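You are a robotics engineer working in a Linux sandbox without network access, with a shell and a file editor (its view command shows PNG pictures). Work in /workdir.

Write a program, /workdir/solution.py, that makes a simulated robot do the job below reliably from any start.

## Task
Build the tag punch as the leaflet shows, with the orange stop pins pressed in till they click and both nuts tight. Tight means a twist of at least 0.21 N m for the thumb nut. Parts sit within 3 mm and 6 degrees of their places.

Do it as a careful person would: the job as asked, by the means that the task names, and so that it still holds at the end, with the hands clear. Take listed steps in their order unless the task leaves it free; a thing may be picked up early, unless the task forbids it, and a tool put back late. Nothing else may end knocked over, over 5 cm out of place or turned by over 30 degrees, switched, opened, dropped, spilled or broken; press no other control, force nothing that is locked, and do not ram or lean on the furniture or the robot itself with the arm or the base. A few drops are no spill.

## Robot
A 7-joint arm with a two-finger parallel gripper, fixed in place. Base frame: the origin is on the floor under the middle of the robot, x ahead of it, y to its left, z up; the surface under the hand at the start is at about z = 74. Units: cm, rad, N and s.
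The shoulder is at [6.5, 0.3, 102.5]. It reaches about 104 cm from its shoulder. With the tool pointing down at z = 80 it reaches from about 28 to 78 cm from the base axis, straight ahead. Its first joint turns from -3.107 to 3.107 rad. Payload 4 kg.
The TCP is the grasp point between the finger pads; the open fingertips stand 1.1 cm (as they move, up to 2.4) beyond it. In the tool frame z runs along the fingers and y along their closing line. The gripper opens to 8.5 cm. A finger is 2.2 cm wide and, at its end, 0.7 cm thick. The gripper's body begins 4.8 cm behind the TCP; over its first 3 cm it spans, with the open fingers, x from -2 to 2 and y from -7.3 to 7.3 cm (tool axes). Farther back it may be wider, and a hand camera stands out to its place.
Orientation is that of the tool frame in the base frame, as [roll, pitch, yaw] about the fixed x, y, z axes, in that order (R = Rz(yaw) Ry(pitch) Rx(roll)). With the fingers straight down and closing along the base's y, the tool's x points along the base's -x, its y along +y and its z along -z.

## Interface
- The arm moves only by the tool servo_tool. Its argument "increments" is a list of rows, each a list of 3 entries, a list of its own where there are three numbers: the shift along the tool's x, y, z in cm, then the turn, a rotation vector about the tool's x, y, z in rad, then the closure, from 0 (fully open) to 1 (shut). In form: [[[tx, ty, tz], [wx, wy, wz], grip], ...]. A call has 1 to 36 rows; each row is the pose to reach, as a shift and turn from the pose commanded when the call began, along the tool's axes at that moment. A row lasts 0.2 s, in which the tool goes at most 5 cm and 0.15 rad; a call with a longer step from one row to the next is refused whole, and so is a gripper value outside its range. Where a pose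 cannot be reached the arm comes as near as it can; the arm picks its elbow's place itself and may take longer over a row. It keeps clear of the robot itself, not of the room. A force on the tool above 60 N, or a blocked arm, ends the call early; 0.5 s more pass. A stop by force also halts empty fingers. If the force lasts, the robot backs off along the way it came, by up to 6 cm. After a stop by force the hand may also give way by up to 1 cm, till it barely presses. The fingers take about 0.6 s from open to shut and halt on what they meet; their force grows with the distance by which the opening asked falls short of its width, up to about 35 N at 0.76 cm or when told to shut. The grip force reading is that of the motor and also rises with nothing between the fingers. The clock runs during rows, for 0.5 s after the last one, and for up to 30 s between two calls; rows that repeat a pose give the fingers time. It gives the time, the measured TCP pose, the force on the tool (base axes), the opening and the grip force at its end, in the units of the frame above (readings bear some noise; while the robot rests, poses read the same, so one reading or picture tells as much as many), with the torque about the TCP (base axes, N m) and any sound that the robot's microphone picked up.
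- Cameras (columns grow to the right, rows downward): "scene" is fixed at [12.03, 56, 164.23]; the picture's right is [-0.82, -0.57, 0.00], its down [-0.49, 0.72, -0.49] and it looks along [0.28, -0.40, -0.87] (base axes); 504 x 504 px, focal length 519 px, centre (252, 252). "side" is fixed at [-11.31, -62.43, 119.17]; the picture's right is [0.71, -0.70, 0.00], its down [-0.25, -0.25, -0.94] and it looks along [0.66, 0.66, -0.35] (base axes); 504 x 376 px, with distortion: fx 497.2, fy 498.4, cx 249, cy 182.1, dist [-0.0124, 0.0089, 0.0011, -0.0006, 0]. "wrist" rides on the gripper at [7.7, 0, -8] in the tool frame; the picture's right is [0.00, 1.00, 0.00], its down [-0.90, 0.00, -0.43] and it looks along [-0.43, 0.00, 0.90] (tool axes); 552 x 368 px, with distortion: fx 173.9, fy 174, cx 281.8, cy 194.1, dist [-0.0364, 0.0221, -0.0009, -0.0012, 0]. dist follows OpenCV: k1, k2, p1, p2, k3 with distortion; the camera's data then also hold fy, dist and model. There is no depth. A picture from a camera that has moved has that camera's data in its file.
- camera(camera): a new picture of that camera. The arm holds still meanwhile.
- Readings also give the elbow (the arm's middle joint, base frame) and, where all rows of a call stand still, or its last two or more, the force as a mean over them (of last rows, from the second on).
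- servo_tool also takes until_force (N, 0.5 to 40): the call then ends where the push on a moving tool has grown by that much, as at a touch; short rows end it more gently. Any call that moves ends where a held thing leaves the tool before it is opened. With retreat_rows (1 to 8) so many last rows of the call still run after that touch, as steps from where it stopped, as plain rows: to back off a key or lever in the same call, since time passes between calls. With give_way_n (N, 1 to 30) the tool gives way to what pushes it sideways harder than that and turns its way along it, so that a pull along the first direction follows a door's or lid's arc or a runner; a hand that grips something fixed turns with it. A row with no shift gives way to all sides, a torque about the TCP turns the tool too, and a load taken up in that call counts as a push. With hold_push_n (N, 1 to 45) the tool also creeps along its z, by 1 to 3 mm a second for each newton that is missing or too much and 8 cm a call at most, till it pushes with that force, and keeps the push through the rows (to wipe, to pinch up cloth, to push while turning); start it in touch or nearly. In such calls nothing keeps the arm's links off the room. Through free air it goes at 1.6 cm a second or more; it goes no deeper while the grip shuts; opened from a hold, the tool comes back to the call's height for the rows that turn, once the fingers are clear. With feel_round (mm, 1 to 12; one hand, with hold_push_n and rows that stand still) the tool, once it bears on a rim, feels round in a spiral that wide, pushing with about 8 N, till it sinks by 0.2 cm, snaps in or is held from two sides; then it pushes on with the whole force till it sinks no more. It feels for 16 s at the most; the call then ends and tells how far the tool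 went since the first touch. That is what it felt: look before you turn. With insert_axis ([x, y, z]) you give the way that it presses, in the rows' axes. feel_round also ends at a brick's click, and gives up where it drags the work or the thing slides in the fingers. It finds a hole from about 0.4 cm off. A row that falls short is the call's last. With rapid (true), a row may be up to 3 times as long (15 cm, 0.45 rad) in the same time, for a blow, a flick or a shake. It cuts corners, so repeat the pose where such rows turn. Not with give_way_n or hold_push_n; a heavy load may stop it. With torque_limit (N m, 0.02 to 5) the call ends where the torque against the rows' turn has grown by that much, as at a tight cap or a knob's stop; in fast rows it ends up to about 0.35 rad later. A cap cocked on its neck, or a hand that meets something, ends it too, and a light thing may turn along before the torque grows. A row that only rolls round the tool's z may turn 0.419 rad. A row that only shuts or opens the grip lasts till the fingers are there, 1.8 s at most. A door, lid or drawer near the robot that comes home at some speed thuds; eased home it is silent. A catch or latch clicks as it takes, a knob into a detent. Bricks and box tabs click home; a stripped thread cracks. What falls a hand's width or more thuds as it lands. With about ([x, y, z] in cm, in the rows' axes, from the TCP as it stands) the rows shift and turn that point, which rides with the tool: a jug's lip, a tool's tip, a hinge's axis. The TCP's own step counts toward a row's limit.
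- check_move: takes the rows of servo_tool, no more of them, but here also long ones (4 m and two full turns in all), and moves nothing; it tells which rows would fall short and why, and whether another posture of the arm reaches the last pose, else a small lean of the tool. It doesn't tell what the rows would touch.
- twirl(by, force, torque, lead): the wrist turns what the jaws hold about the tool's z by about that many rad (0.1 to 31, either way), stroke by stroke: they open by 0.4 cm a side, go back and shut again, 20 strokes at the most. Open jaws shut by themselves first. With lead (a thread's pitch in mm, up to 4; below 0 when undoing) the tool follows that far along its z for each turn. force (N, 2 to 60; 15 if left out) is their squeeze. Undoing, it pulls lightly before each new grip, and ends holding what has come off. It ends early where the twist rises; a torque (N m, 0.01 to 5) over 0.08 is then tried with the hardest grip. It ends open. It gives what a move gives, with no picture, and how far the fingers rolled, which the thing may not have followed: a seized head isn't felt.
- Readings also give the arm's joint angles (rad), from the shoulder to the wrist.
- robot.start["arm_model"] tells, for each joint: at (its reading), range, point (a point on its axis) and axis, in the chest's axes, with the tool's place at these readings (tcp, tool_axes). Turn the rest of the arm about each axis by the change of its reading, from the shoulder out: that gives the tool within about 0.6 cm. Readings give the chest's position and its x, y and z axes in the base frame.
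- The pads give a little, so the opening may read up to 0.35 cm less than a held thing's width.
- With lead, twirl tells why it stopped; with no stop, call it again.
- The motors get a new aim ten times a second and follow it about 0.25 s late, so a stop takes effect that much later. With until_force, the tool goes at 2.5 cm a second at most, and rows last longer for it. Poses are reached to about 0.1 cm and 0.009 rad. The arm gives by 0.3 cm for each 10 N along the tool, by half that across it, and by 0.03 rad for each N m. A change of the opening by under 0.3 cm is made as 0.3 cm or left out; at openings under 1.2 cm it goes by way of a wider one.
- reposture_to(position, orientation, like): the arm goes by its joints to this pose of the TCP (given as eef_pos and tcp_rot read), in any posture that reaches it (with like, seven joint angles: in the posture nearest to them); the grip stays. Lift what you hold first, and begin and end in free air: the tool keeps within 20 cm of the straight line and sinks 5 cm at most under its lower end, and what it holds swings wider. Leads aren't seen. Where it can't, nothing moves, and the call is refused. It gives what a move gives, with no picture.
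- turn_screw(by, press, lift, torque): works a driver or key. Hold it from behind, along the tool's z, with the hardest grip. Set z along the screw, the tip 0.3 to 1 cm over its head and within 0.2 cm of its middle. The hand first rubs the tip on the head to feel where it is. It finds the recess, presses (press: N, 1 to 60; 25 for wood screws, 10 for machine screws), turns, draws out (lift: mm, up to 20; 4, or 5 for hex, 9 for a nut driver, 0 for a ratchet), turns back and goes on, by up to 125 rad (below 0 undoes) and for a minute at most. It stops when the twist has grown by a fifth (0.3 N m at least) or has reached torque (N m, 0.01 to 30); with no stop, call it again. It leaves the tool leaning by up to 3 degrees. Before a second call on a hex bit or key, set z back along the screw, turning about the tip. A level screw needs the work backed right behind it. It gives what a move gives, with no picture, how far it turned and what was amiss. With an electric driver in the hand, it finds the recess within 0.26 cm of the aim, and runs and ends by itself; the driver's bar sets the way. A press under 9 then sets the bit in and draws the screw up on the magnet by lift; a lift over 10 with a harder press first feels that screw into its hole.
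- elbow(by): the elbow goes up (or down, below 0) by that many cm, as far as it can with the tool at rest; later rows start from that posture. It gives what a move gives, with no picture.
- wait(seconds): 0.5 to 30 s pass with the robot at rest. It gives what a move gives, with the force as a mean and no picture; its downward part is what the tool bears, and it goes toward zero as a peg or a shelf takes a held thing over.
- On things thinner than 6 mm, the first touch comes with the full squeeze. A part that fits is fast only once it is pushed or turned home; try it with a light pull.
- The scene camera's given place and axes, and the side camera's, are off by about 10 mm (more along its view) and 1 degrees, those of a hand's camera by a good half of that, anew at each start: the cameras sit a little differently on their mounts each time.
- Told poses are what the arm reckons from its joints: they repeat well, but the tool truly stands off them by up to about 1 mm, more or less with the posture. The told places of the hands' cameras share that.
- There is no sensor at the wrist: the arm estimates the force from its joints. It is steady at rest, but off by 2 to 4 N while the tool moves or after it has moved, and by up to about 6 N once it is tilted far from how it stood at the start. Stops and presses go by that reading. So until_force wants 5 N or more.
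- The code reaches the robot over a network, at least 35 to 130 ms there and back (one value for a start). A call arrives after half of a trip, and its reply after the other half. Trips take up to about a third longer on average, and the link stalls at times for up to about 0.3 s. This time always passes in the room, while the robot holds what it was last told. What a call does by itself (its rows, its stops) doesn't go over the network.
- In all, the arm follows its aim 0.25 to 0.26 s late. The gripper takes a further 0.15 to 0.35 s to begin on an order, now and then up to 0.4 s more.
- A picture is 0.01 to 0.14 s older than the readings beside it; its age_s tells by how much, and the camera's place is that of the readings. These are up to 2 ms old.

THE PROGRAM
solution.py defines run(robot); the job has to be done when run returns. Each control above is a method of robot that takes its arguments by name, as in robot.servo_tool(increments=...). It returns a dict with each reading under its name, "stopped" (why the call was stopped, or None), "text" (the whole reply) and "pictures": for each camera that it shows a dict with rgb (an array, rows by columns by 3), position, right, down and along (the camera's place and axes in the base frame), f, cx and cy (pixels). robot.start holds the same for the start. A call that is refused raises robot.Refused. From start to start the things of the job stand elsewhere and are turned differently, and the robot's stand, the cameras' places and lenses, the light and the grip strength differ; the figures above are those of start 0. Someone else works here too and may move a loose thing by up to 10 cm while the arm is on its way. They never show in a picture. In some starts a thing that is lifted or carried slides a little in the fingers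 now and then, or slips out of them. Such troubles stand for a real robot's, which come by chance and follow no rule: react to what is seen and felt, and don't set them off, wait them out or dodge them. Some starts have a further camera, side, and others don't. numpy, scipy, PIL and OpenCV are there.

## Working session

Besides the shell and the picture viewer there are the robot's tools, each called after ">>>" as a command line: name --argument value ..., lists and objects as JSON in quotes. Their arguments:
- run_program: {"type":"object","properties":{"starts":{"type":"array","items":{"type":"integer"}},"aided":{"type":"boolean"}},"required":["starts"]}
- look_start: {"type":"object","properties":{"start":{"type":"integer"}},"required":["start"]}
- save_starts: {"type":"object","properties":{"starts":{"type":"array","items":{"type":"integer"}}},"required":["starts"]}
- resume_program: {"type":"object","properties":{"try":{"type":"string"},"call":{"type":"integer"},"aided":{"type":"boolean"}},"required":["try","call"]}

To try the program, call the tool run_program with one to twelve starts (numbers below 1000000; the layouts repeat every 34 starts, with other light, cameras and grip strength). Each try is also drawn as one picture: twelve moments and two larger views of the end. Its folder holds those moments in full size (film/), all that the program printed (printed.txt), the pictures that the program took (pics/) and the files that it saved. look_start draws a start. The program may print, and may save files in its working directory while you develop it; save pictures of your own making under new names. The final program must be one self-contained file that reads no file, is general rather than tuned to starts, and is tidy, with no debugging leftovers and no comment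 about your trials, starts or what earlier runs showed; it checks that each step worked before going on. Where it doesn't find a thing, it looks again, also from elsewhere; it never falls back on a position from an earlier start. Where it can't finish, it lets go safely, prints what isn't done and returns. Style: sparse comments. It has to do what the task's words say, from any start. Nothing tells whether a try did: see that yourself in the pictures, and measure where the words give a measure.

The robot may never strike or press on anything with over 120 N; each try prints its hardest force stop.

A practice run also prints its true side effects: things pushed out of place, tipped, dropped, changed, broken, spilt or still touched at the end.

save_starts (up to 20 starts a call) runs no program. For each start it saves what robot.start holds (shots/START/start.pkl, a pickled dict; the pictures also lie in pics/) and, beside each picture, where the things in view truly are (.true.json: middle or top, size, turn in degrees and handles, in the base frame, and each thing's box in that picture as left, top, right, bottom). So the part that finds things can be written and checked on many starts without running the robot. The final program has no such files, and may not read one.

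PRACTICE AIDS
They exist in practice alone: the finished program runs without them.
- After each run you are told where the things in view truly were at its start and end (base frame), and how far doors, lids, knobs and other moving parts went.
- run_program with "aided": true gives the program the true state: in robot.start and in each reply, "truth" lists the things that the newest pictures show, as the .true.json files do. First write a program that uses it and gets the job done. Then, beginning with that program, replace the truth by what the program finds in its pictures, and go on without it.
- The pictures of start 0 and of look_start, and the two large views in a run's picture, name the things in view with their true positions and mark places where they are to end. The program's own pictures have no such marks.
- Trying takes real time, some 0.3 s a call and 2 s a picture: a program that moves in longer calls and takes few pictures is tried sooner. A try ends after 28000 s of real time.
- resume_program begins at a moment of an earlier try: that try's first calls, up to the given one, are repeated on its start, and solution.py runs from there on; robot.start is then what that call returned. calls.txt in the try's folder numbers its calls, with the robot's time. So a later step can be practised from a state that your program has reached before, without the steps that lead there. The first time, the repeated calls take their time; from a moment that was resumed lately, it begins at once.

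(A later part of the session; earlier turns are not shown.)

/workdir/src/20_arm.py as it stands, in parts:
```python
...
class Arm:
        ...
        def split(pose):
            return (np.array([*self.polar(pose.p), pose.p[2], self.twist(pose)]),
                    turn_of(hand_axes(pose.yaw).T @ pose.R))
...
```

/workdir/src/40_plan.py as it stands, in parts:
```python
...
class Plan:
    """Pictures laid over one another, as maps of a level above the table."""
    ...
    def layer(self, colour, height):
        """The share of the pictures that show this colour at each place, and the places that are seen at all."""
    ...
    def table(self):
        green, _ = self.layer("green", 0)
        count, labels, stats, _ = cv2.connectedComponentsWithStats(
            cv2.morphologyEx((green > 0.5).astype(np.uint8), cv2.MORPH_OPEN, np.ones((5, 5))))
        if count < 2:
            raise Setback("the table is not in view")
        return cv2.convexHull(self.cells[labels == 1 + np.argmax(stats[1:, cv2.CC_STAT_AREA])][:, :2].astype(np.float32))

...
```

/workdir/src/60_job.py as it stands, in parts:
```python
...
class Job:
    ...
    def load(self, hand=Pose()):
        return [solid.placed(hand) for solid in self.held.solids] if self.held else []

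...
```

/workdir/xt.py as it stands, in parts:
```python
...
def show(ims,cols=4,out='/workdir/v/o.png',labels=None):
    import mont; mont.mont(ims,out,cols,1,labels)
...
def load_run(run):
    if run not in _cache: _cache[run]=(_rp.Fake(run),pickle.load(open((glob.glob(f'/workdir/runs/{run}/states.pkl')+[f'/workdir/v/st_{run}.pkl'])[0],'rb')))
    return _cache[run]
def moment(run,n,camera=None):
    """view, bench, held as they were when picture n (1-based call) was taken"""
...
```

```bash
cd /workdir; cat xt.py t23.py t12.py dev_collect.py ed.py lg.py tp.py pic.py pp.py
```

```text
import glob,pickle,sys,types
for _f in sorted(glob.glob('/workdir/src/[1-8]*.py')): exec(compile(open(_f).read(),_f,'exec'))
sys.path.insert(0,'/workdir')
note=print
def snap(*a): pass
np.set_printoptions(precision=3,suppress=True,linewidth=170)
def extra(L):
    return [l[:200] for l in L['text'].split('\n') if l.split(':')[0] not in ('t','eef_pos','tcp_rot','wrist_force','ft_torque','opening','gripper_force','joint angles','elbow','chest position','chest axes') and not l.startswith('joints allow')]
def fake_camera(start):
    if not isinstance(start,dict): start=pickle.load(open(f'/workdir/shots/{start}/start.pkl','rb'))
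    r=types.SimpleNamespace(start=start); c=Camera(r,Arm(r)); c.hands=[Pose((7.72,-.007,-7.966),np.array([[0,1,0],[-.9026,0,-.4305],[-.4305,0,.9026]]).T).inverse()]; return c
def overlay(view,items,others=(),size=420,pad=10):
    U=[view.project(view.edges(k,p,others)[0]) for k,p in items]; u=np.vstack(U)
    if not len(u): return np.zeros((50,50,3),np.uint8)
    lo=np.clip(u.min(0)-pad,0,None).astype(int); hi=np.minimum(u.max(0)+pad,[552,368]).astype(int)
    S=min(12,size/max(hi-lo))
    im=np.clip(255*(view.image[lo[1]:hi[1],lo[0]:hi[0],::-1]/255)**.8,0,255).astype(np.uint8)
    im=cv2.resize(im,None,fx=S,fy=S,interpolation=cv2.INTER_CUBIC)
    for w in (u-lo+.5)*S: cv2.circle(im,(int(w[0]),int(w[1])),1,(255,0,255),-1)
    return im
def show(ims,cols=4,out='/workdir/v/o.png',labels=None):
    import mont; mont.mont(ims,out,cols,1,labels)
import replay as _rp
_cache={}
def KIND(name): return next(v for v in globals().values() if isinstance(v,Kind) and v.name==name)
def load_run(run):
    if run not in _cache: _cache[run]=(_rp.Fake(run),pickle.load(open((glob.glob(f'/workdir/runs/{run}/states.pkl')+[f'/workdir/v/st_{run}.pkl'])[0],'rb')))
    return _cache[run]
def moment(run,n,camera=None):
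    """view, bench, held as they were when picture n (1-based call) was taken"""
    f,st=load_run(run); e=st[n]
    if camera is None: camera=fake_camera(f.start); camera.hands=[Pose(*e['to_hand'])]; camera.mount=Pose(*e['mount'])
    held=e['held'] and Thing(KIND(e['held'][0]),Pose(*e['held'][1]))
    v=View(f.reply(n-1)['pictures']['wrist'],camera,e['opening']); v.n=n; v.load=[s.placed(v.hand) for s in held.solids] if held else []
    b=Bench(); b.outline=e['outline']; b.clutter=e['clutter']
    if e['base']: b.base=Thing(BASE,Pose(*e['base'])); b.leaflet=Thing(LEAFLET,Pose(*e['leaflet']))
    b.fitted=[Thing(KIND(k),Pose(*p)) for k,p in e['fitted']]; b.loose=[Thing(KIND(k),Pose(*p)) for k,p in e['loose']]
    return v,b,held
# offline: search for lying pin (start 11) and dropped washer (start 14) in recorded survey views
from xt import *
import time
def views_at(run,a,b):
    f,st=load_run(run); ns=[n for n in st if a<=n<=b]
    v,bench,held=moment(run,ns[-1]); cam=v.camera
    return [moment(run,n,cam)[0] for n in ns],bench
if __name__=='__main__':
  for run,a,b,kind,kinds,near in (('021_start11',193,212,PIN,[s.kind for s in SEATS[4:]],(33.5,52.5,74)),('021_start14',498,517,WASHER,[WASHER,NUT,NUT],(71,25,74))):
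    views,bench=views_at(run,a,b); t=time.time()
    bench.lay_out(views); bench.take_stock(views,[BLOCK]+kinds); print(len(views),len(bench.bare),time.time()-t)
    L=bench.leads(kind,views,np.array(near,float)); print(time.time()-t)
    ims=[]
    snap=lambda v,k,p,o: ims.append(overlay(v,[(k,p)],o,200))
    import xt; xt.snap=snap
    print(bench.make_out(kind,views,L[0]),time.time()-t)
    th=bench.loose[-1]
    f,st=load_run(run); arm=Arm(f); pl=Planner(arm,bench)
    for ly in (False,True):
        g=pl.to_table(th,ly); print(time.time()-t)
        if g: h=g.hand(th.pose); print('lean',h.tilt,np.arcsin(g.hold.R[0,2]),'twist',arm.twist(h),'centre on pad',g.hold.at(kind.centre)-(0,0,finger_reach(kind.width)),g.opening,pl.way_down(kind,g.hold,th.middle,ly).p)
    show(ims[:10],5,f'/workdir/v/o{kind.name[0]}.png')
from t7 import *
import time
for s in map(int,sys.argv[1:]):
    cam,vs=survey(s); T=true_things(s); t0=time.time()
    b=Bench(); b.lay_out(vs); t1=time.time(); b.take_stock(vs,[BLOCK]+[x.kind for x in SEATS])
    h=[t for t in b.loose if t.kind is HEAD_PLATE]
    print('==',s,len(b.loose),'worst %.2f'%max(min([apart(t.middle,u.middle) for u in b.loose+[b.base] if u.kind is t.kind],default=9) for t in T),'head tilt',[(round(np.degrees(t.pose.tilt)),round(t.solids[0].skin(1)[:,2].min()-74,2)) for t in h],'t %.1f %.1f'%(t1-t0,time.time()-t1), 'nuts r',[round(cam.arm.polar(t.pose.p)[1]) for t in b.loose if t.kind is NUT])

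_normal = _run
def _run(robot):
    if start_of(robot) in (21, 22, 24):
        n = [0]; rec = Job.recover
        def recover(s, seats):
            n[0] += 1
            if n[0] > 4: raise KeyError('enough')
            rec(s, seats)
        Job.recover = recover; Job.tighten = lambda s: None
        return _normal(robot)
    rng = np.random.default_rng(start_of(robot))
    job = Job(robot); bench = job.bench; out = dict(drops=[], close=[])
    job.survey([s.kind for s in SEATS]); out['first'] = [v.n for v in job.views]
    stage = int(rng.choice([0, 0, 3, 6, 9, 12]))
    try:
        for seat in SEATS[:stage]:
            job.fetch(seat); job.place(seat); job.finish(seat)
    except Setback as e:
        note('stage', e); job.withdraw()
    rest = SEATS[len(bench.fitted):]
    want = [s for s in rest if rng.random() < (.8 if s.kind in (PUNCH, PIN) else .55 if s.kind.round else .25)]
    for seat in rng.permutation(want)[:10]:
        things = [t for t in bench.loose if t.kind is seat.kind]
        if not things: continue
        thing = things[int(rng.integers(len(things)))]
        grip = job.planner.to_seat(thing, seat)
        if not grip: continue
        n = int(rng.integers(3, 24)); note('\n' + seat.kind.name, 'drop after', n, end=' ')
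        line = job.arm.line
        def armed(goal, step=2.5, **k):
            if job.held and step == .6: _drop[0] = n
            return line(goal, step, **k)
        job.arm.line = armed
        try:
            job.straighten(); job.take(thing, grip)
            spin = job.planner.way_in(seat, job.held.pose, 3) or 0
            job.travel(job.arm.drawn_in(bench.base.pose * seat.pose(13.6 if seat.gates[0] > 3 else 6, spin) * job.held.pose.inverse()))
            job.arm.jaws(seat.kind.width + 1.6); job.check_hold()
        except Setback as e:
            note(e)
        job.arm.line = line; _drop[0] = None; job.held = None
        out['drops'].append((seat.kind.name, thing.middle, job.arm.pose.p, len(_tape)))
        job.arm.aim = job.arm.pose; job.rise(TABLE + 17)
    job.arm.jaws(8.5)
    known = list(bench.loose); clutter = bench.clutter
    job.survey([s.kind for s in rest]); out['second'] = [v.n for v in job.views]
    truth = {}
    for v in job.views:
        for t in _tape[v.n - 1][2].get('truth') or []:
            truth[t['name'], tuple(np.round(t['centre']))] = t
    out['truth'] = list(truth.values()); out['known'] = [(t.kind.name, (t.pose.p, t.pose.R)) for t in known]
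    _pickle.dump(out, open('collect.pkl', 'wb'))
    names = {d[0] for d in out['drops']}
    for t in truth.values():
        c = np.array(t['centre'])
        if t['name'] in names and c[2] > 73 and all(apart(c, k.middle) > .6 for k in known + bench.stack() if k.kind.name == t['name']):
            try: out['close'].append((t, [v.n for v in job.look_round(c, 9)]))
            except Setback as e: note(e)
    for kind in (PIN, NUT):
        count = sum(d[0] == kind.name for d in out['drops'])
        if count:
            bench.loose = [t for t in bench.loose if t.kind is not kind] + [t for t in known if t.kind is kind]
            for c in bench.leads(kind, job.views, bench.base.middle)[:count]:
                try: out['close'].append((dict(name=kind.name, centre=list(c), tilt=-1), [v.n for v in job.look_round(c, 9)]))
                except Setback as e: note(e)
    _pickle.dump(out, open('collect.pkl', 'wb'))
    print(stage, len(out['drops']), len(out['close']))
def sub(f,*pairs):
    f='/workdir/src/'+f if '/' not in f else f
    s=open(f).read()
    for a,b in zip(pairs[::2],pairs[1::2]):
        assert s.count(a)==1,(f,a,s.count(a)); s=s.replace(a,b)
    open(f,'w').write(s)
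def cut(f,a,b,new):
    f='/workdir/src/'+f
    s=open(f).read(); i=s.index(a); j=s.index(b,i) if b else len(s)
    open(f,'w').write(s[:i]+new+s[j:])
import sys,re
t=open(f'/workdir/runs/{sys.argv[1]}/log.txt').read()
blocks=re.split(r'\n(?=[a-z ]+ t\d+ #\d+ )',t)
pat=sys.argv[2] if len(sys.argv)>2 else 'SETBACK|Trace'
W=int(sys.argv[3]) if len(sys.argv)>3 else 1500
for b in blocks:
    if re.search(pat,b): print(b.strip()[:W]); print()
import sys,pickle,numpy as np
st,tape=pickle.load(open(f'/workdir/runs/{sys.argv[1]}/tape.pkl','rb'))
for i in range(int(sys.argv[2])-1,int(sys.argv[3])):
    n,k,r=tape[i]
    if isinstance(r,tuple): print(i+1,n,r); continue
    if n=='camera': print(i+1,'camera'); continue
    o={a:(len(b) if a=='increments' else b) for a,b in k.items() if a!='camera'}
    print(i+1,n[:6],o.get('increments',''),'U' if 'until_force' in o else '','t%.1f'%r['t'],r['eef_pos'],'F',np.round(r['wrist_force'],1).tolist(),'op',r['opening'],'gf',r['gripper_force'],(r['stopped'] or '')[:50],*[l for l in r['text'].split('\n') if l.startswith('heard')])
import sys,pickle,cv2,numpy as np,mont
# pic.py RUN cols scale idx... : wrist pictures at (1-based) call numbers, nearest picture at or after
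run=sys.argv[1]; cols=int(sys.argv[2]); sc=float(sys.argv[3])
st,tape=pickle.load(open(f'/workdir/runs/{run}/tape.pkl','rb'))
ims=[]
for a in sys.argv[4:]:
    crop=None
    if '@' in a: a,c=a.split('@'); crop=[int(x) for x in c.split(',')]
    i=int(a)-1
    while isinstance(tape[i][2],tuple) or not tape[i][2]['pictures']: i+=1
    p=list(tape[i][2]['pictures'].values())[0]
    im=cv2.imdecode(p['rgb'],1)[...,::-1].copy()
    if crop:
        x,y,w=crop; im=cv2.resize(im[max(y-w//3,0):y+w//3,max(x-w//2,0):x+w//2],(552,368),interpolation=cv2.INTER_CUBIC)
    cv2.putText(im,str(i+1),(4,18),0,.6,(0,255,255),2); ims.append(im)
mont.mont(ims,'/workdir/v/o.png',cols,sc)
import sys,glob,cv2,mont
# pp.py cols scale RUN:n[@x,y,w] ... from pics/ folder (nearest picture number at or after n)
cols,sc=int(sys.argv[1]),float(sys.argv[2]); ims=[]
for a in sys.argv[3:]:
    run,a=a.split(':'); crop=None
    if '@' in a: a,c=a.split('@'); crop=[int(x) for x in c.split(',')]
    f=next(f for f in sorted(glob.glob(f'runs/{run}/pics/*wrist.png')) if int(f.split('/')[-1][:3])>=int(a))
    im=cv2.imread(f)
    if crop: x,y,w=crop; im=cv2.resize(im[max(y-w//3,0):y+w//3,max(x-w//2,0):x+w//2],(552,368),interpolation=cv2.INTER_CUBIC)
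    cv2.putText(im,run[4:]+' '+f.split('/')[-1][:3],(4,18),0,.6,(0,255,255),2); ims.append(im)
mont.mont(ims,'v/o.png',cols,sc)
```

```bash
cd /workdir; python3 lg.py 024_start22 . 1200 | head -80; ls runs/024_start22
```

```text
die button t0 #0 unwind [-0.483, 0.443, -1.037, 1.398, 0.379, 1.511, 2.611]
base [0.08, 0.07, 0.24, 0.24, 0.2, 0.14, 0.2, 0.18, 0.2, 0.21] [78.973 45.884 74.   ] 1.079

  SETBACK #24 the base is not to be seen []

die button t38 #24 base [0.92, 0.44, 0.21, 0.24, 0.22, 0.18, 0.22, 0.23, 0.2, 0.18] [35.375 43.754 73.984] 0.603
   pin block 0.94;   die plate 1.00 0.59;   stripper plate 1.00;   punch plate 0.77 0.26;   head plate 0.51;   die button 0.81 0.81 0.73 0.43;   stop pin 0.89 0.93;   spacer collar 1.00 0.91 0.38;   rubber spring 0.98 0.92;   hole punch 0.97 0.98 0.96 0.57;   washer 0.83 0.82 0.33;   thumb nut 0.99 0.88;clutter 203
base[0.93 [-0.02  0.05] 0.002] mount [ 0.395 -0.517 -1.537] [-0.016  0.003 -0.006]
at [45.8 41.  74. ] lean 0.0/0.0 along 0.0 gap 0.70 twist 0.2 [0.85 [-0.06  0.05  0.  ]] [0.73 [-0.01  0.    0.  ]] [0.55 [-0.01  0.01  0.  ]] open 1.56 held [ 0.04  0.   -0.03]
  spin 0.26 twist -0.1 hold[0.33 [-0.04  0.04 -0.  ] [-0.004  0.009  0.   ] | 0.35 [0.31 0.01 0.44] -0.19] base[0.92 [-0.01  0.01] 0.001] base[0.97 [-0.01 -0.01] -0.001] (0.4 -0.0 -3.6 F-0)->1.61 F[1. 1. 0.] seen[0.65 1.00 [ 0.    0.02 -0.07]]

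die button t149 #77 at [30.9 60.7 74. ] lean 0.0/0.0 along 0.0 gap 0.70 twist 0.1 [0.87 [-0.09 -0.    0.  ]] [0.72 [ 0.01  0.02 -0.  ]] [0.53 [-0.01 -0.01  0.  ]] open 1.59 held [-0.02  0.   -0.02]
  spin 1.05 twist 0.7 hold[0.40 [-0.08  0.06 -0.  ] [ 0.003  0.007 -0.   ] | 0.38 [-0.07  0.06  0.06] 0.05] base[0.94 [ 0.01 -0.02] 0.000] base[0.92 [-0.03  0.03] 0.000] (-0.8 -0.1 -2.5 F0)->1.61 F[2. 0. 0.] seen[0.73 1.00 [-0.    0.   -0.04]]

die button t176 #99 at [62.9 36.4 74. ] lean 0.0/0.0 along 0.0 gap 0.70 twist 1.5 [0.69 [-0.07  0.02  0.  ]] [0.34 [-0. -0.  0.]] 
  SETBACK #104 the die button is not where it was seen []

die button t184 #104 base [0.94] [35.336 43.777 74.   ] 0.604
   pin block 0.26 0.08;   die plate;   stripper plate 1.00;   punch plate;   head plate 0.99 0.48;   die button;   stop pin;   spacer collar 0.36;   rubber spring 0.44 0.38 0.42;   hole punch 0.37 0.14;   washer 0.37;   thumb nut;clutter 1030
base[0.94 [-0.01 -0.  ] -0.000] mount [ 0.395 -0.517 -1.537] [-0.016  0.003 -0.006]
leads [(0.6, array([110.7,  36.9,  79.3])), (0.56, array([110.7,  38.4,  78.3])), (0.54, array([110.7,  40.4,  76.8])), (0.52, array([110.7,  41.9,  75.8])), (0.52, array([108.4,  38.2,  79.8])), (0.51, array([106.2,  40.4,  79.8])), (0.51, array([108.4,  40.2,  78.3])), (0.46, array([110.7,  43.9,  74.3]))]

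  search at [62.9 36.4 74.9] #135

  search at [110.7  36.9  79.3] #143

  search at [106.2  40.4  79.8] #147
   made out 0.68 [104.4  47.4  74.8] -> 0.14 [104.32  47.63  74.72] [-0.86 -0.5   0.05]
   made out 0.59 [102.9  47.4  75.3] -> 0.16 [103.06  47.44  75.67] [0.1  0.59 0.8 ]
   made out 0.56 [99.2 45.6 76.8] -> 0.15 [99.15 45.85 76.81] [ 0.5  -0.37  0.78]

  search at [110.7  41.9  75.8] #155

  SETBACK #159 a die button is nowhere to be seen []

die button t292 #159 base [0.93] [35.331 43.78  74.018] 0.604
   pin block 0.15 0.11;   die plate 0.45 0.35;   stripper plate 0.99;   punch plate 0.29;   head plate 0.98 0.43;   die button 0.27 0.26;   stop pin 0.29;   spacer collar 0.24;   rubber spring 0.43 0.34;   hole punch 1.00 0.41 0.40 0.33;   washer 0.43 0.32 0.35;   thumb nut;clutter 1020
base[0.93 [-0.01 -0.  ] 0.001] mount [ 0.395 -0.517 -1.537] [-0.016  0.003 -0.006]
leads [(0.5, array([82.7, 49.8, 79.8])), (0.2, array([70. , 28.5, 75.3])), (0.17, array([74.7, 20. , 74.8])), (0.17, array([72.2, 22.5, 74.3])), (0.15, array([71.2, 33. , 74.3])), (0.13, array([73.7, 24. , 75.8])), (0.12, array([71.5, 20. , 77.3])), (0.12, array([73.2, 39.5, 74.3]))]

  search at [35.  44.3 75.1] #191

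  search at [82.7 49.8 79.8] #199
   made out 0.82 [89.7 49.5 78.8] -> 0.29 [89.85 49.66 79.33] [0.28 0.28 0.92]
   made out 0.52 [87.6 48.  79.8] -> 0.10 [87.49 47.84 79.73] [0.86 0.51 0.04]
   made out 0.45 [88.3 48.8 79.3] -> 0.09 [88.23 48.8  79.11] [-0.17 -0.99  0.03]

  search at [70.  28.5 75.3] #207
   made out 0.29 [72.  22.6 75.3] -> 0.32 [72.14 22.46 75.21] [-0.75  0.66  0.01]
   made out 0.22 [71.2 21.5 79.8] -> 0.15 [71.59 21.43 

die button t439 #239 Traceback (most recent call last):
  File "solution.py", line 1689, in run
    try: _run(_Tape(robot))
         ~~~~^^^^^^^^^^^^^^
  File "solution.py", line 1706, in _run
    return _normal(robot)
  File "solution.py", line 1636, in run
    undone = job.build()
  File "solution.py", line 1608, in build
    self.recover(seats)
    ~~~~~~~~~~~~^^^^^^^
  File "solution.py", line 1703, in recover
    if n[0] > 4: raise KeyError('enough')
                 ^^^^^^^^^^^^^^^^^^^^^^^^
KeyError: 'enough'


END real 608 s, calls 239

calls.txt
film
film.png
log.txt
pics
printed.txt
snaps.pkl
solution.py
states.pkl
tape.pkl
```

```bash
cd /workdir; python3 lg.py 024_start21 'SETBACK' 1500 | head -60; python3 lg.py 024_start24 'SETBACK' 1800 | head -60
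```

```text
head plate t573 #408 at [76.6 17.2 74.4] lean 0.1/0.1 along 0.2 gap 0.70 twist -0.1 [1.00 [ 0.04  0.18 -0.27]] [0.93 [-0.02  0.01  0.11]] 
  SETBACK #416 the fingers met something on the way to the head plate ['mean force: [-2.17, -2.55, 4.09]']

head plate t584 #416 base [0.78, 0.78] [47.284 51.124 73.996] -0.674
   pin block 0.87 0.12;   head plate 0.97 0.38;   washer 0.77 0.73 0.39;   thumb nut 0.99 0.96;clutter 2084
base[0.78 [-0.04  0.03] 0.001] mount [ 0.463  0.044 -0.521] [-0.006 -0.005 -0.005]
leads [(0.83, array([76.6, 17.2, 75.3])), (0.35, array([91.6,  3.7, 75.3]))]

  search at [76.7 17.3 75. ] #448
   made out 0.96 [76.3 16.9 74.7] -> 0.96 [76.64 17.44 74.93] [ 0.03 -0.02  1.  ]
at [76.6 17.5 74.3] lean 0.4/0.4 along 0.5 gap 0.70 twist -0.1 [0.98 [ 0.06  0.07 -0.07]] [0.91 [ 0.01 -0.2   0.02]] 
  SETBACK #464 the fingers met something on the way to the head plate ['mean force: [-1.98, -1.74, 5.74]']

head plate t680 #464 base [0.76, 0.75] [47.255 51.153 74.007] -0.673
   pin block 0.93 0.11;   head plate 0.96 0.43;   washer 0.85 0.73 0.66;   thumb nut 1.00 1.00;clutter 2091
base[0.78 [-0.01  0.02] 0.001] mount [ 0.463  0.044 -0.521] [-0.006 -0.005 -0.005]
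leads [(0.84, array([76.6, 17.4, 75.3])), (0.36, array([91.6,  3.9, 75.3]))]

  search at [76.7 17.4 75. ] #496
   made out 0.96 [75.9 17.  74.7] -> 0.93 [76.66 17.47 74.92] [ 0.03 -0.04  1.  ]
at [76.6 17.5 74.3] lean 0.1/0.1 along 0.2 gap 0.70 twist -0.1 [0.98 [-0.01  0.02 -0.21]] [0.95 [ 0.01 -0.04  0.08]] 
  SETBACK #512 the fingers met something on the way to the head plate ['mean force: [0.17, -2.19, 4.96]']

die button t0 #0 base [0.46, 0.89, 0.24, 0.31, 0.22, 0.22, 0.2, 0.19, 0.33, 0.29] [33.931 47.165 73.978] -0.662
   pin block 0.28 0.10;   die plate 0.99 0.52;   stripper plate 1.00;   punch plate 0.75 0.19;   head plate 0.95 0.44;   die button 0.75 0.74 0.73 0.54;   stop pin 0.74 0.75;   spacer collar 0.97 0.92 0.42;   rubber spring 0.94 0.94 0.41;   hole punch 0.92 0.87 0.87 0.40;   washer 0.76 0.69 0.62;   thumb nut 0.98 0.85 0.28;clutter 1932
base[0.88 [-0.05  0.08] 0.000] mount [-0.018  0.32   0.379] [-0.001 -0.002 -0.   ]
at [35.7 32.2 74. ] lean 0.0/0.0 along 0.0 gap 0.70 twist -0.0 [0.84 [0.01 0.07 0.  ]] [0.70 [-0.02 -0.01  0.  ]] [0.57 [0.01 0.   0.  ]] open 1.57 held [ 0.01  0.   -0.02]
  spin 0.26 twist -1.5 {#41 heard: thud stopped in row 7: the held thing left the tool; the commanded pose is now the measured one} 
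  SETBACK #42 the die button slipped out of the fingers ['mean force: [-0.3, 0.12, -1.42]']

stop pin t382 #222 at [57.3 39.3 77.6] lean 0.0/0.0 along 0.0 gap 0.70 twist -0.1 [0.73 [ 0.05  0.03 -0.  ]] [0.71 [ 0.    0.01 -0.  ]] [0.65 [-0.    0.02 -0.  ]] open 1.4 held [ 0.02  0.   -0.01]
  spin 1.57 twist -0.1 hold[0.73 [-0.04  0.04  0.  ] [-0.     0.014  0.   ] | 0.76 [-0.07  0.04 -0.03] 0.02] base[0.93 [-0.02 -0.03] -0.001] base[0.99 [-0.01  0.01] -0.000] <0.07 0.05 -0.12 F[2. 0. 1.]><0.07 0.06 -0.18 F[ 1. -0.  6.]><0.07 0.05 -0.21 F[1. 0. 9.]><0.05 0.04 -0.33 F[ 2.  1. 11.]><0.04 0.04 -0.36 F[ 2. -0. 15.]><0.04 0.01 -0.38 F[ 2.  0. 17.]><0.04 0.01 -0.42 F[ 1. -1. 20.]><0.05 0.05 -0.47 F[ 0. -2. 24.]><0.06 0.05 -0.55 F[ 0. -2. 26.]>(1.5 -0.2 -5.5 F29)seen[0.76 0.93 [ 0.01  0.01 -0.28]] <-0.03 -0.02 0.58 F[ 0.  0. -0.]><-0.01 -0.00 0.29 F[ 2.  1. -0.]><0.01 0.02 0.26 F[ 1. -0.  2.]><0.01 0.02 0.26 F[-0. -2.  7.]><0.01 0.02 0.26 F[-1. -3. 10.]><0.01 0.01 0.26 F[-1. -3. 15.]><0.01 0.01 0.26 F[-1. -4. 18.]><0.01 0.01 0.26 F[-2. -4. 22.]><-0.00 0.01 0.25 F[-2. -4. 25.]><-0.00 0.02 0.25 F[-3. -5. 28.]>{#267 heard: snap} <-0.03 -0.11 -0.13 F[-3. -5. 27.]>seen[0.79 0.82 [ 0.01 -0.    1.6 ]] 
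  SETBACK #269 the stop pin is not in its seat []

die plate t582 #358 at [12.7 63.2 75.2] lean 0.0/0.0 along 0.0 gap 0.70 twist -0.8 [1.00 [ 0.05 -0.05  0.  ]] [1.00 [ 0.02 -0.03 -0.  ]] [0.95 [-0.    0.03  0.01]] open 3.99 held [0.02 0.   0.02]
  spin 3.14 twist 1.4 hold[0.67 [-0.04  0.03  0.  ] [-0.004 -0.002  0.004] | 0.67 [-0.04  0.03  0.02] -0.00] base[0.88 [0.03 0.02] -0.002] {#371 stopped in row 3: the held thing left the tool; the commanded pose is now the measured one} 
  SETBACK #371 the arm stopped short of its aim ['stopped in row 3: the held thing left the tool; the commanded pose is now the measured one']

die plate t603 #371 
  SETBACK #372 the die plate slipped out of the fingers []
```

```bash
cd /workdir; cat > t30.py <<'E'
from t23 import *
run='024_start22'
f,st=load_run(run); print(sorted(st))
ims=[]
for a,b in ((1,24),(25,45),(105,126),(160,182)):
    ns=[n for n in st if a<=n<=b][:10]
    v,bench,held=moment(run,ns[-1]); cam=v.camera
    views=[moment(run,n,cam)[0] for n in ns]
    plan=Plan(views,(35,10),85,.5)
    g,seen=plan.layer('green',0)
    im=cv2.cvtColor((g*255).astype(np.uint8),cv2.COLOR_GRAY2BGR)
    o=plan.table(); cv2.polylines(im,[np.round((o-plan.cells[0,0,:2])/.5).astype(np.int32)],True,(0,0,255),1)
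    ims.append(im[::-1].copy())
for n in [n for n in st if n<=24][2:10]:
    ims.append(cv2.resize(moment(run,n)[0].image[...,::-1].astype(np.uint8),None,fx=.62,fy=.62))
show(ims,4)
E
python3 t30.py
```

```text
[6, 8, 10, 12, 14, 16, 18, 20, 22, 24, 28, 30, 32, 34, 36, 38, 40, 42, 44, 46, 49, 51, 53, 55, 58, 60, 63, 67, 70, 77, 80, 82, 85, 89, 92, 99, 102, 104, 108, 110, 112, 114, 116, 118, 120, 122, 124, 126, 128, 130, 132, 134, 137, 139, 141, 143, 145, 147, 149, 151, 153, 155, 157, 159, 163, 165, 167, 169, 171, 173, 175, 177, 179, 181, 184, 186, 188, 190, 193, 195, 197, 199, 201, 203, 205, 207, 209, 211, 213, 215, 217, 219, 221, 223, 225, 227, 229, 231, 233, 235, 237, 239]
```

View /workdir/v/o.png

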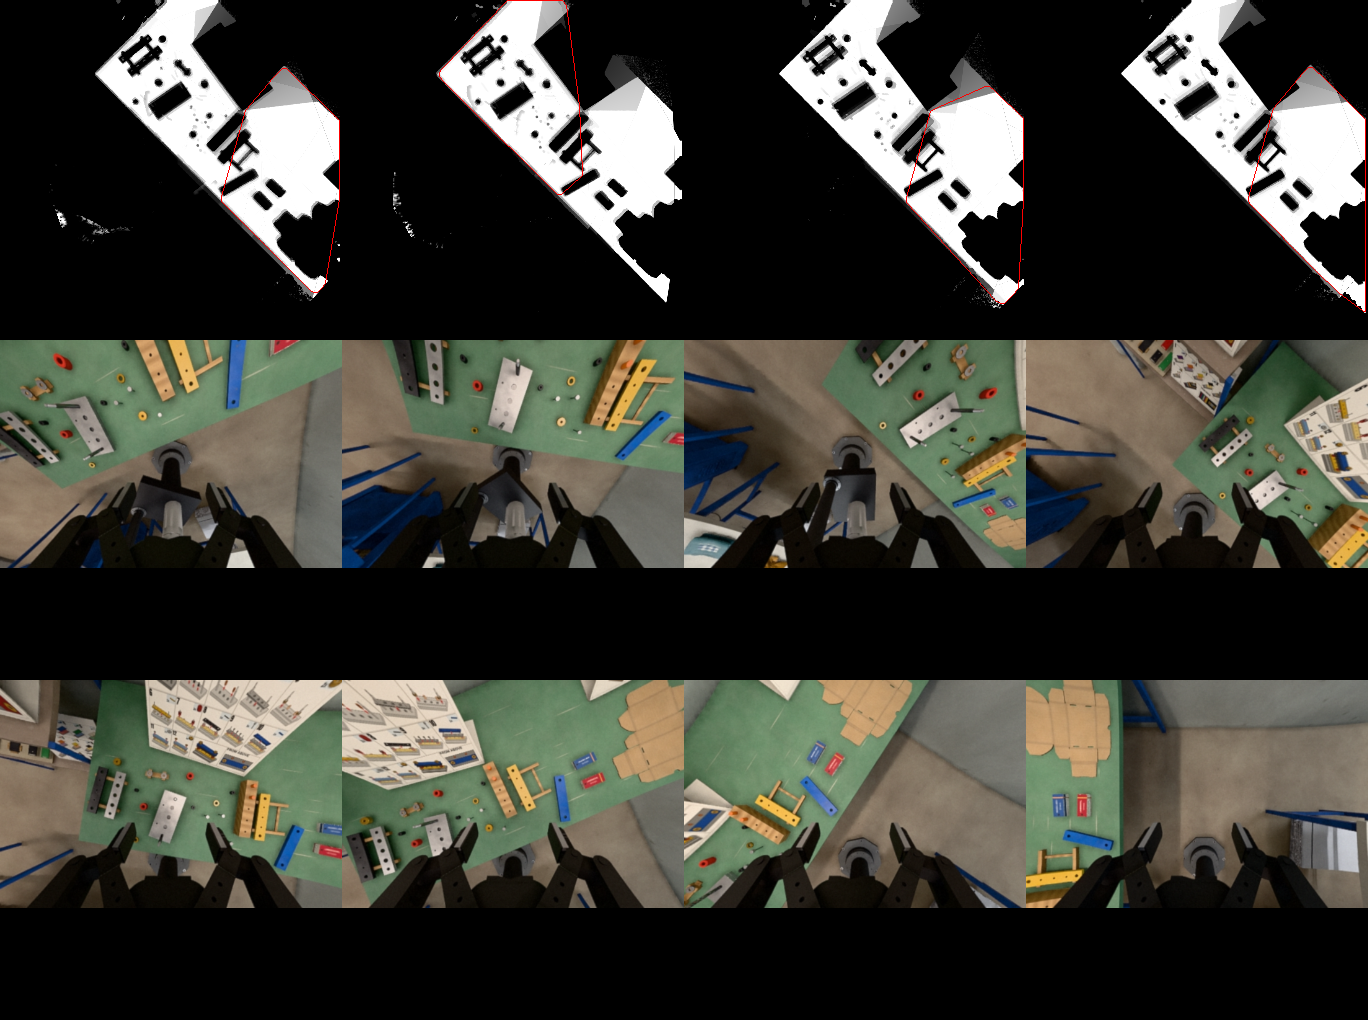

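```bash
cd /workdir; python3 tp.py 024_start21 408 418; python3 tp.py 024_start21 456 466; python3 pic.py 024_start21 3 0.8 411 413 460 462 446 450
```

```text
408 camera
409 servo_ 1  t574.5 [50.37, 48.56, 87.36] F [-0.9, -2.1, -0.3] op 5.44 gf 0.0 
410 servo_ 20  t579.1 [76.56, 17.14, 86.07] F [-0.4, -1.8, 0.8] op 5.44 gf 0.1 
411 camera
412 servo_ 5  t580.8 [76.82, 17.29, 78.91] F [0.0, -2.3, -0.2] op 5.44 gf 0.0 
413 camera
414 servo_ 1  t581.7 [76.73, 17.34, 78.95] F [-0.1, -1.8, -0.7] op 5.44 gf 0.1 
415 servo_ 7 U t583.7 [76.69, 17.45, 77.16] F [-2.3, -2.4, 4.3] op 5.47 gf 1.2 
416 servo_ 1 U t584.5 [76.69, 17.45, 77.15] F [-2.0, -2.6, 4.2] op 5.47 gf 1.3 
417 servo_ 7  t586.5 [75.18, 17.06, 89.75] F [0.1, -1.3, -0.5] op 5.44 gf 0.0 
418 servo_ 9  t589.1 [67.89, 15.2, 108.11] F [-1.1, -1.7, -0.1] op 5.44 gf 0.1 
456 camera
457 servo_ 1  t668.2 [75.29, 15.46, 82.97] F [0.0, -1.4, 0.4] op 5.44 gf 0.0 
458 servo_ 28  t674.5 [76.37, 17.32, 86.13] F [0.5, -1.3, -0.4] op 5.44 gf 0.1 
459 camera
460 servo_ 5  t676.2 [76.61, 16.9, 79.1] F [-0.2, -1.5, 1.2] op 5.44 gf 0.2 
461 camera
462 servo_ 2  t677.4 [76.45, 17.08, 79.14] F [-0.1, -1.8, -0.2] op 5.44 gf 0.0 
463 servo_ 6 U t679.2 [76.43, 17.39, 77.47] F [-2.0, -1.7, 5.9] op 5.47 gf 1.3 
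464 servo_ 1 U t680.0 [76.43, 17.37, 77.47] F [-1.9, -1.7, 5.6] op 5.47 gf 0.7 
465 servo_ 7  t682.0 [76.43, 17.4, 89.98] F [-0.4, -1.4, -1.5] op 5.44 gf 0.0 
466 servo_ 9  t684.6 [76.38, 17.43, 107.9] F [-0.6, -1.2, -1.0] op 5.44 gf 0.1 
```

View /workdir/v/o.png

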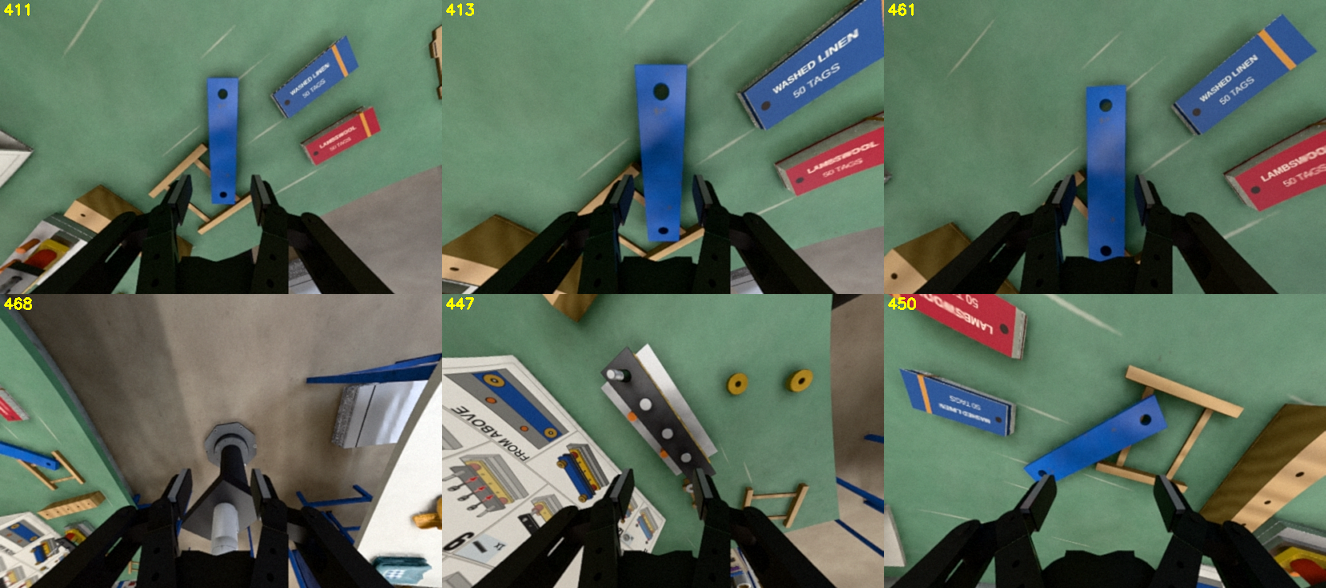

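```bash
cd /workdir; cat runs/023_start24/printed.txt | head -20; sed -n '1,3p' runs/023_start24/calls.txt; wc -l runs/023_start24/calls.txt; ls runs/023_start24/pics/*wrist.png | wc -l; python3 - <<'E'
import json,glob,numpy as np
for f in sorted(glob.glob('/workdir/runs/023_start24/pics/*wrist.json')):
    d=json.load(open(f)); n=int(f.split('/')[-1][:3])
    if 100<n<150: print(n,np.round(d['position'],1),np.round(d['along'],2),end=' | ')
E
```

```text
Setback: the fingers did not get the washer.
Setback: the fingers did not get the washer.
Setback: the fingers did not get the washer.
Setback: the fingers did not get the washer.
Setback: the fingers met something on the way to the washer.
Setback: the fingers did not get the washer.
Setback: the fingers did not get the washer.
Setback: the washer slipped out of the fingers.
Not done: washer, washer, thumb nut, thumb nut, tightening the nuts
1 1.3 s servo_tool
2 2.6 s servo_tool
3 6.2 s servo_tool
843 runs/023_start24/calls.txt
250
104 [18.  62.5 85.1] [ 0.11 -0.42 -0.9 ] | 109 [32.8 50.8 91. ] [ 0.26 -0.34 -0.9 ] | 112 [32.7 50.8 87.9] [ 0.26 -0.34 -0.9 ] | 120 [32.6 50.8 89.2] [ 0.26 -0.34 -0.9 ] | 123 [59.  42.3 98.2] [-0.3  -0.31 -0.9 ] | 125 [59.1 42.4 91.8] [-0.3  -0.31 -0.9 ] | 129 [59.1 42.4 89.2] [-0.3  -0.31 -0.9 ] | 133 [37.9 58.7 91.4] [-0.27 -0.34 -0.9 ] | 137 [38.  58.7 88.5] [-0.27 -0.34 -0.9 ] | 
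```

```bash
cd /workdir; python3 - <<'E'
import json,glob,numpy as np
for f in sorted(glob.glob('/workdir/runs/023_start24/pics/*wrist.json')):
    d=json.load(open(f)); n=int(f.split('/')[-1][:3])
    if 375<n<520: print(n,np.round(d['position'],1),np.round(d['along'],2))
E
```

```text
384 [28.  52.1 94.2] [ 0.33 -0.26 -0.91]
387 [39.4 64.5 97.3] [-0.21 -0.37 -0.9 ]
389 [39.4 64.6 90.4] [-0.21 -0.37 -0.9 ]
392 [39.4 64.7 88.3] [-0.21 -0.37 -0.9 ]
397 [ 25.5  52.  102. ] [ 0.05 -0.43 -0.9 ]
444 [29.8 57.7 95. ] [ 0.05 -0.42 -0.9 ]
448 [52.3 57.4 97.4] [-0.31 -0.3  -0.9 ]
450 [52.3 57.5 90.3] [-0.31 -0.3  -0.9 ]
453 [52.3 57.5 88.4] [-0.31 -0.3  -0.9 ]
457 [ 34.4  47.9 102. ] [-0.27 -0.34 -0.9 ]
469 [38.7 53.5 95. ] [-0.27 -0.34 -0.9 ]
473 [74.7 33.8 97.3] [-0.38 -0.22 -0.9 ]
475 [74.6 33.8 90.4] [-0.38 -0.22 -0.9 ]
478 [74.6 33.9 88.4] [-0.37 -0.22 -0.9 ]
482 [ 32.   46.8 102. ] [ 0.05 -0.43 -0.9 ]
494 [36.4 52.4 95. ] [ 0.05 -0.43 -0.9 ]
498 [65.1 18.6 94.5] [-0.26 -0.34 -0.91]
500 [65.8 18.8 87.5] [-0.28 -0.34 -0.9 ]
503 [65.1 18.9 85.6] [-0.26 -0.34 -0.9 ]
507 [23.6 46.6 98.2] [ 0.34 -0.26 -0.9 ]
519 [27.8 52.2 96.2] [ 0.34 -0.27 -0.9 ]
```

```bash
cd /workdir; python3 - <<'E'
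import json,glob,numpy as np
for f in sorted(glob.glob('/workdir/runs/023_start24/pics/*wrist.json')):
    d=json.load(open(f)); n=int(f.split('/')[-1][:3])
    if 520<n<720 and d['position'][2]<100: print(n,np.round(d['position'],1),np.round(d['along'],2),end=' | ')
E
python3 pp.py 3 0.8 023_start24:523 023_start24:525 023_start24:528@282,200,200
```

```text
523 [33.  73.6 94.4] [-0.11 -0.42 -0.9 ] | 525 [33.3 74.5 87.1] [-0.11 -0.42 -0.9 ] | 528 [33.3 74.5 85.4] [-0.11 -0.42 -0.9 ] | 556 [36.7 42.6 98.4] [-0.17  0.39 -0.9 ] | 558 [39.8 49.4 98.4] [-0.41 -0.12 -0.9 ] | 560 [33.2 53.2 98.5] [ 0.09 -0.42 -0.9 ] | 562 [28.8 47.2 98.5] [ 0.43  0.04 -0.9 ] | 565 [20.9 65.4 91. ] [ 0.4   0.14 -0.9 ] | 567 [24.6 74.8 90.9] [ 0.19 -0.39 -0.9 ] | 569 [32.1 72.4 91. ] [-0.37 -0.22 -0.9 ] | 572 [29.9 62.6 90.9] [-0.26  0.34 -0.9 ] | 575 [34.4 60.5 94.1] [-0.27  0.37 -0.89] | 577 [34.6 61.  88.6] [-0.26  0.37 -0.89] | 580 [34.5 60.9 85. ] [-0.26  0.38 -0.89] | 607 [36.6 42.7 98.4] [-0.18  0.4  -0.9 ] | 609 [39.8 49.4 98.5] [-0.41 -0.12 -0.9 ] | 611 [33.1 53.3 98.5] [ 0.09 -0.42 -0.9 ] | 613 [28.7 47.3 98.4] [ 0.43  0.03 -0.9 ] | 616 [20.6 65.  90.9] [ 0.41  0.14 -0.9 ] | 619 [24.5 74.9 90.9] [ 0.19 -0.39 -0.9 ] | 621 [31.9 72.6 90.9] [-0.37 -0.22 -0.9 ] | 623 [29.7 62.3 91. ] [-0.26  0.34 -0.9 ] | 627 [25.  72.7 94.6] [ 0.24 -0.24 -0.94] | 629 [25.2 73.2 87.1] [ 0.24 -0.24 -0.94] | 632 [25.1 73.2 85.5] [ 0.24 -0.24 -0.94] | 661 [36.6 42.7 98.4] [-0.17  0.39 -0.9 ] | 663 [39.8 49.4 98.5] [-0.42 -0.12 -0.9 ] | 665 [33.1 53.4 98.4] [ 0.09 -0.43 -0.9 ] | 667 [28.8 47.2 98.5] [ 0.43  0.04 -0.9 ] | 670 [20.4 65.4 91. ] [ 0.4   0.14 -0.9 ] | 672 [24.  74.8 91. ] [ 0.19 -0.39 -0.9 ] | 675 [31.5 72.5 90.9] [-0.37 -0.22 -0.9 ] | 677 [29.4 62.7 91. ] [-0.26  0.34 -0.9 ] | 681 [26.3 69.8 96.4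] [ 0.03 -0.03 -1.  ] | 683 [26.3 69.8 88.9] [ 0.03 -0.03 -1.  ] | 686 [26.2 69.8 87.4] [ 0.03 -0.03 -1.  ] | 716 [36.6 42.5 98.4] [-0.17  0.39 -0.9 ] | 718 [39.8 49.4 98.4] [-0.41 -0.12 -0.9 ] | 
```

View /workdir/v/o.png

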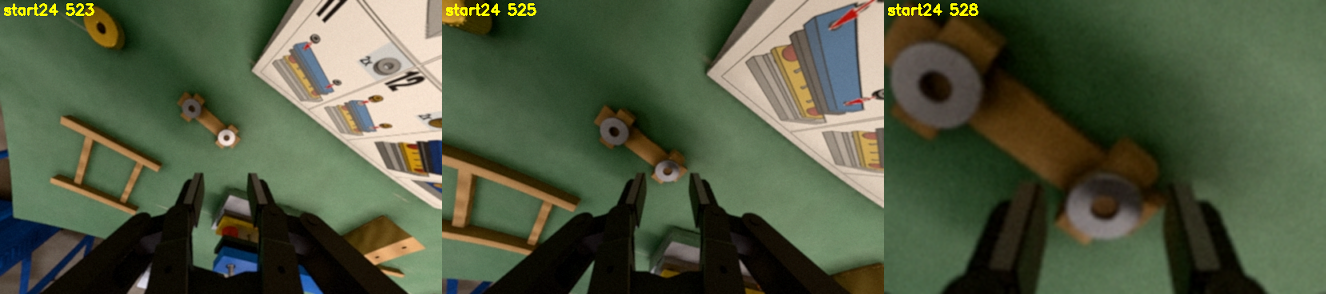

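```bash
cd /workdir; python3 pp.py 3 0.8 023_start24:565@282,170,180 023_start24:567@282,170,180 023_start24:569@282,170,180 023_start24:572@282,170,180 023_start24:580@282,200,180 023_start24:632@282,200,180; python3 - <<'E'
import json,glob
d=json.load(open(glob.glob('/workdir/shots/24/pics/*wrist.true.json')[0])) if glob.glob('/workdir/shots/24/pics/*wrist.true.json') else None
for f in glob.glob('/workdir/shots/*/pics/*.true.json')[:400]:
    d=json.load(open(f)); L=d if isinstance(d,list) else d.get('things',d)
    for t in L:
        if 'stand' in t['name'] or 'rack' in t['name'] or 'rest' in t['name']: print(f[15:22],t); break
E
```

```text
(no output)
```

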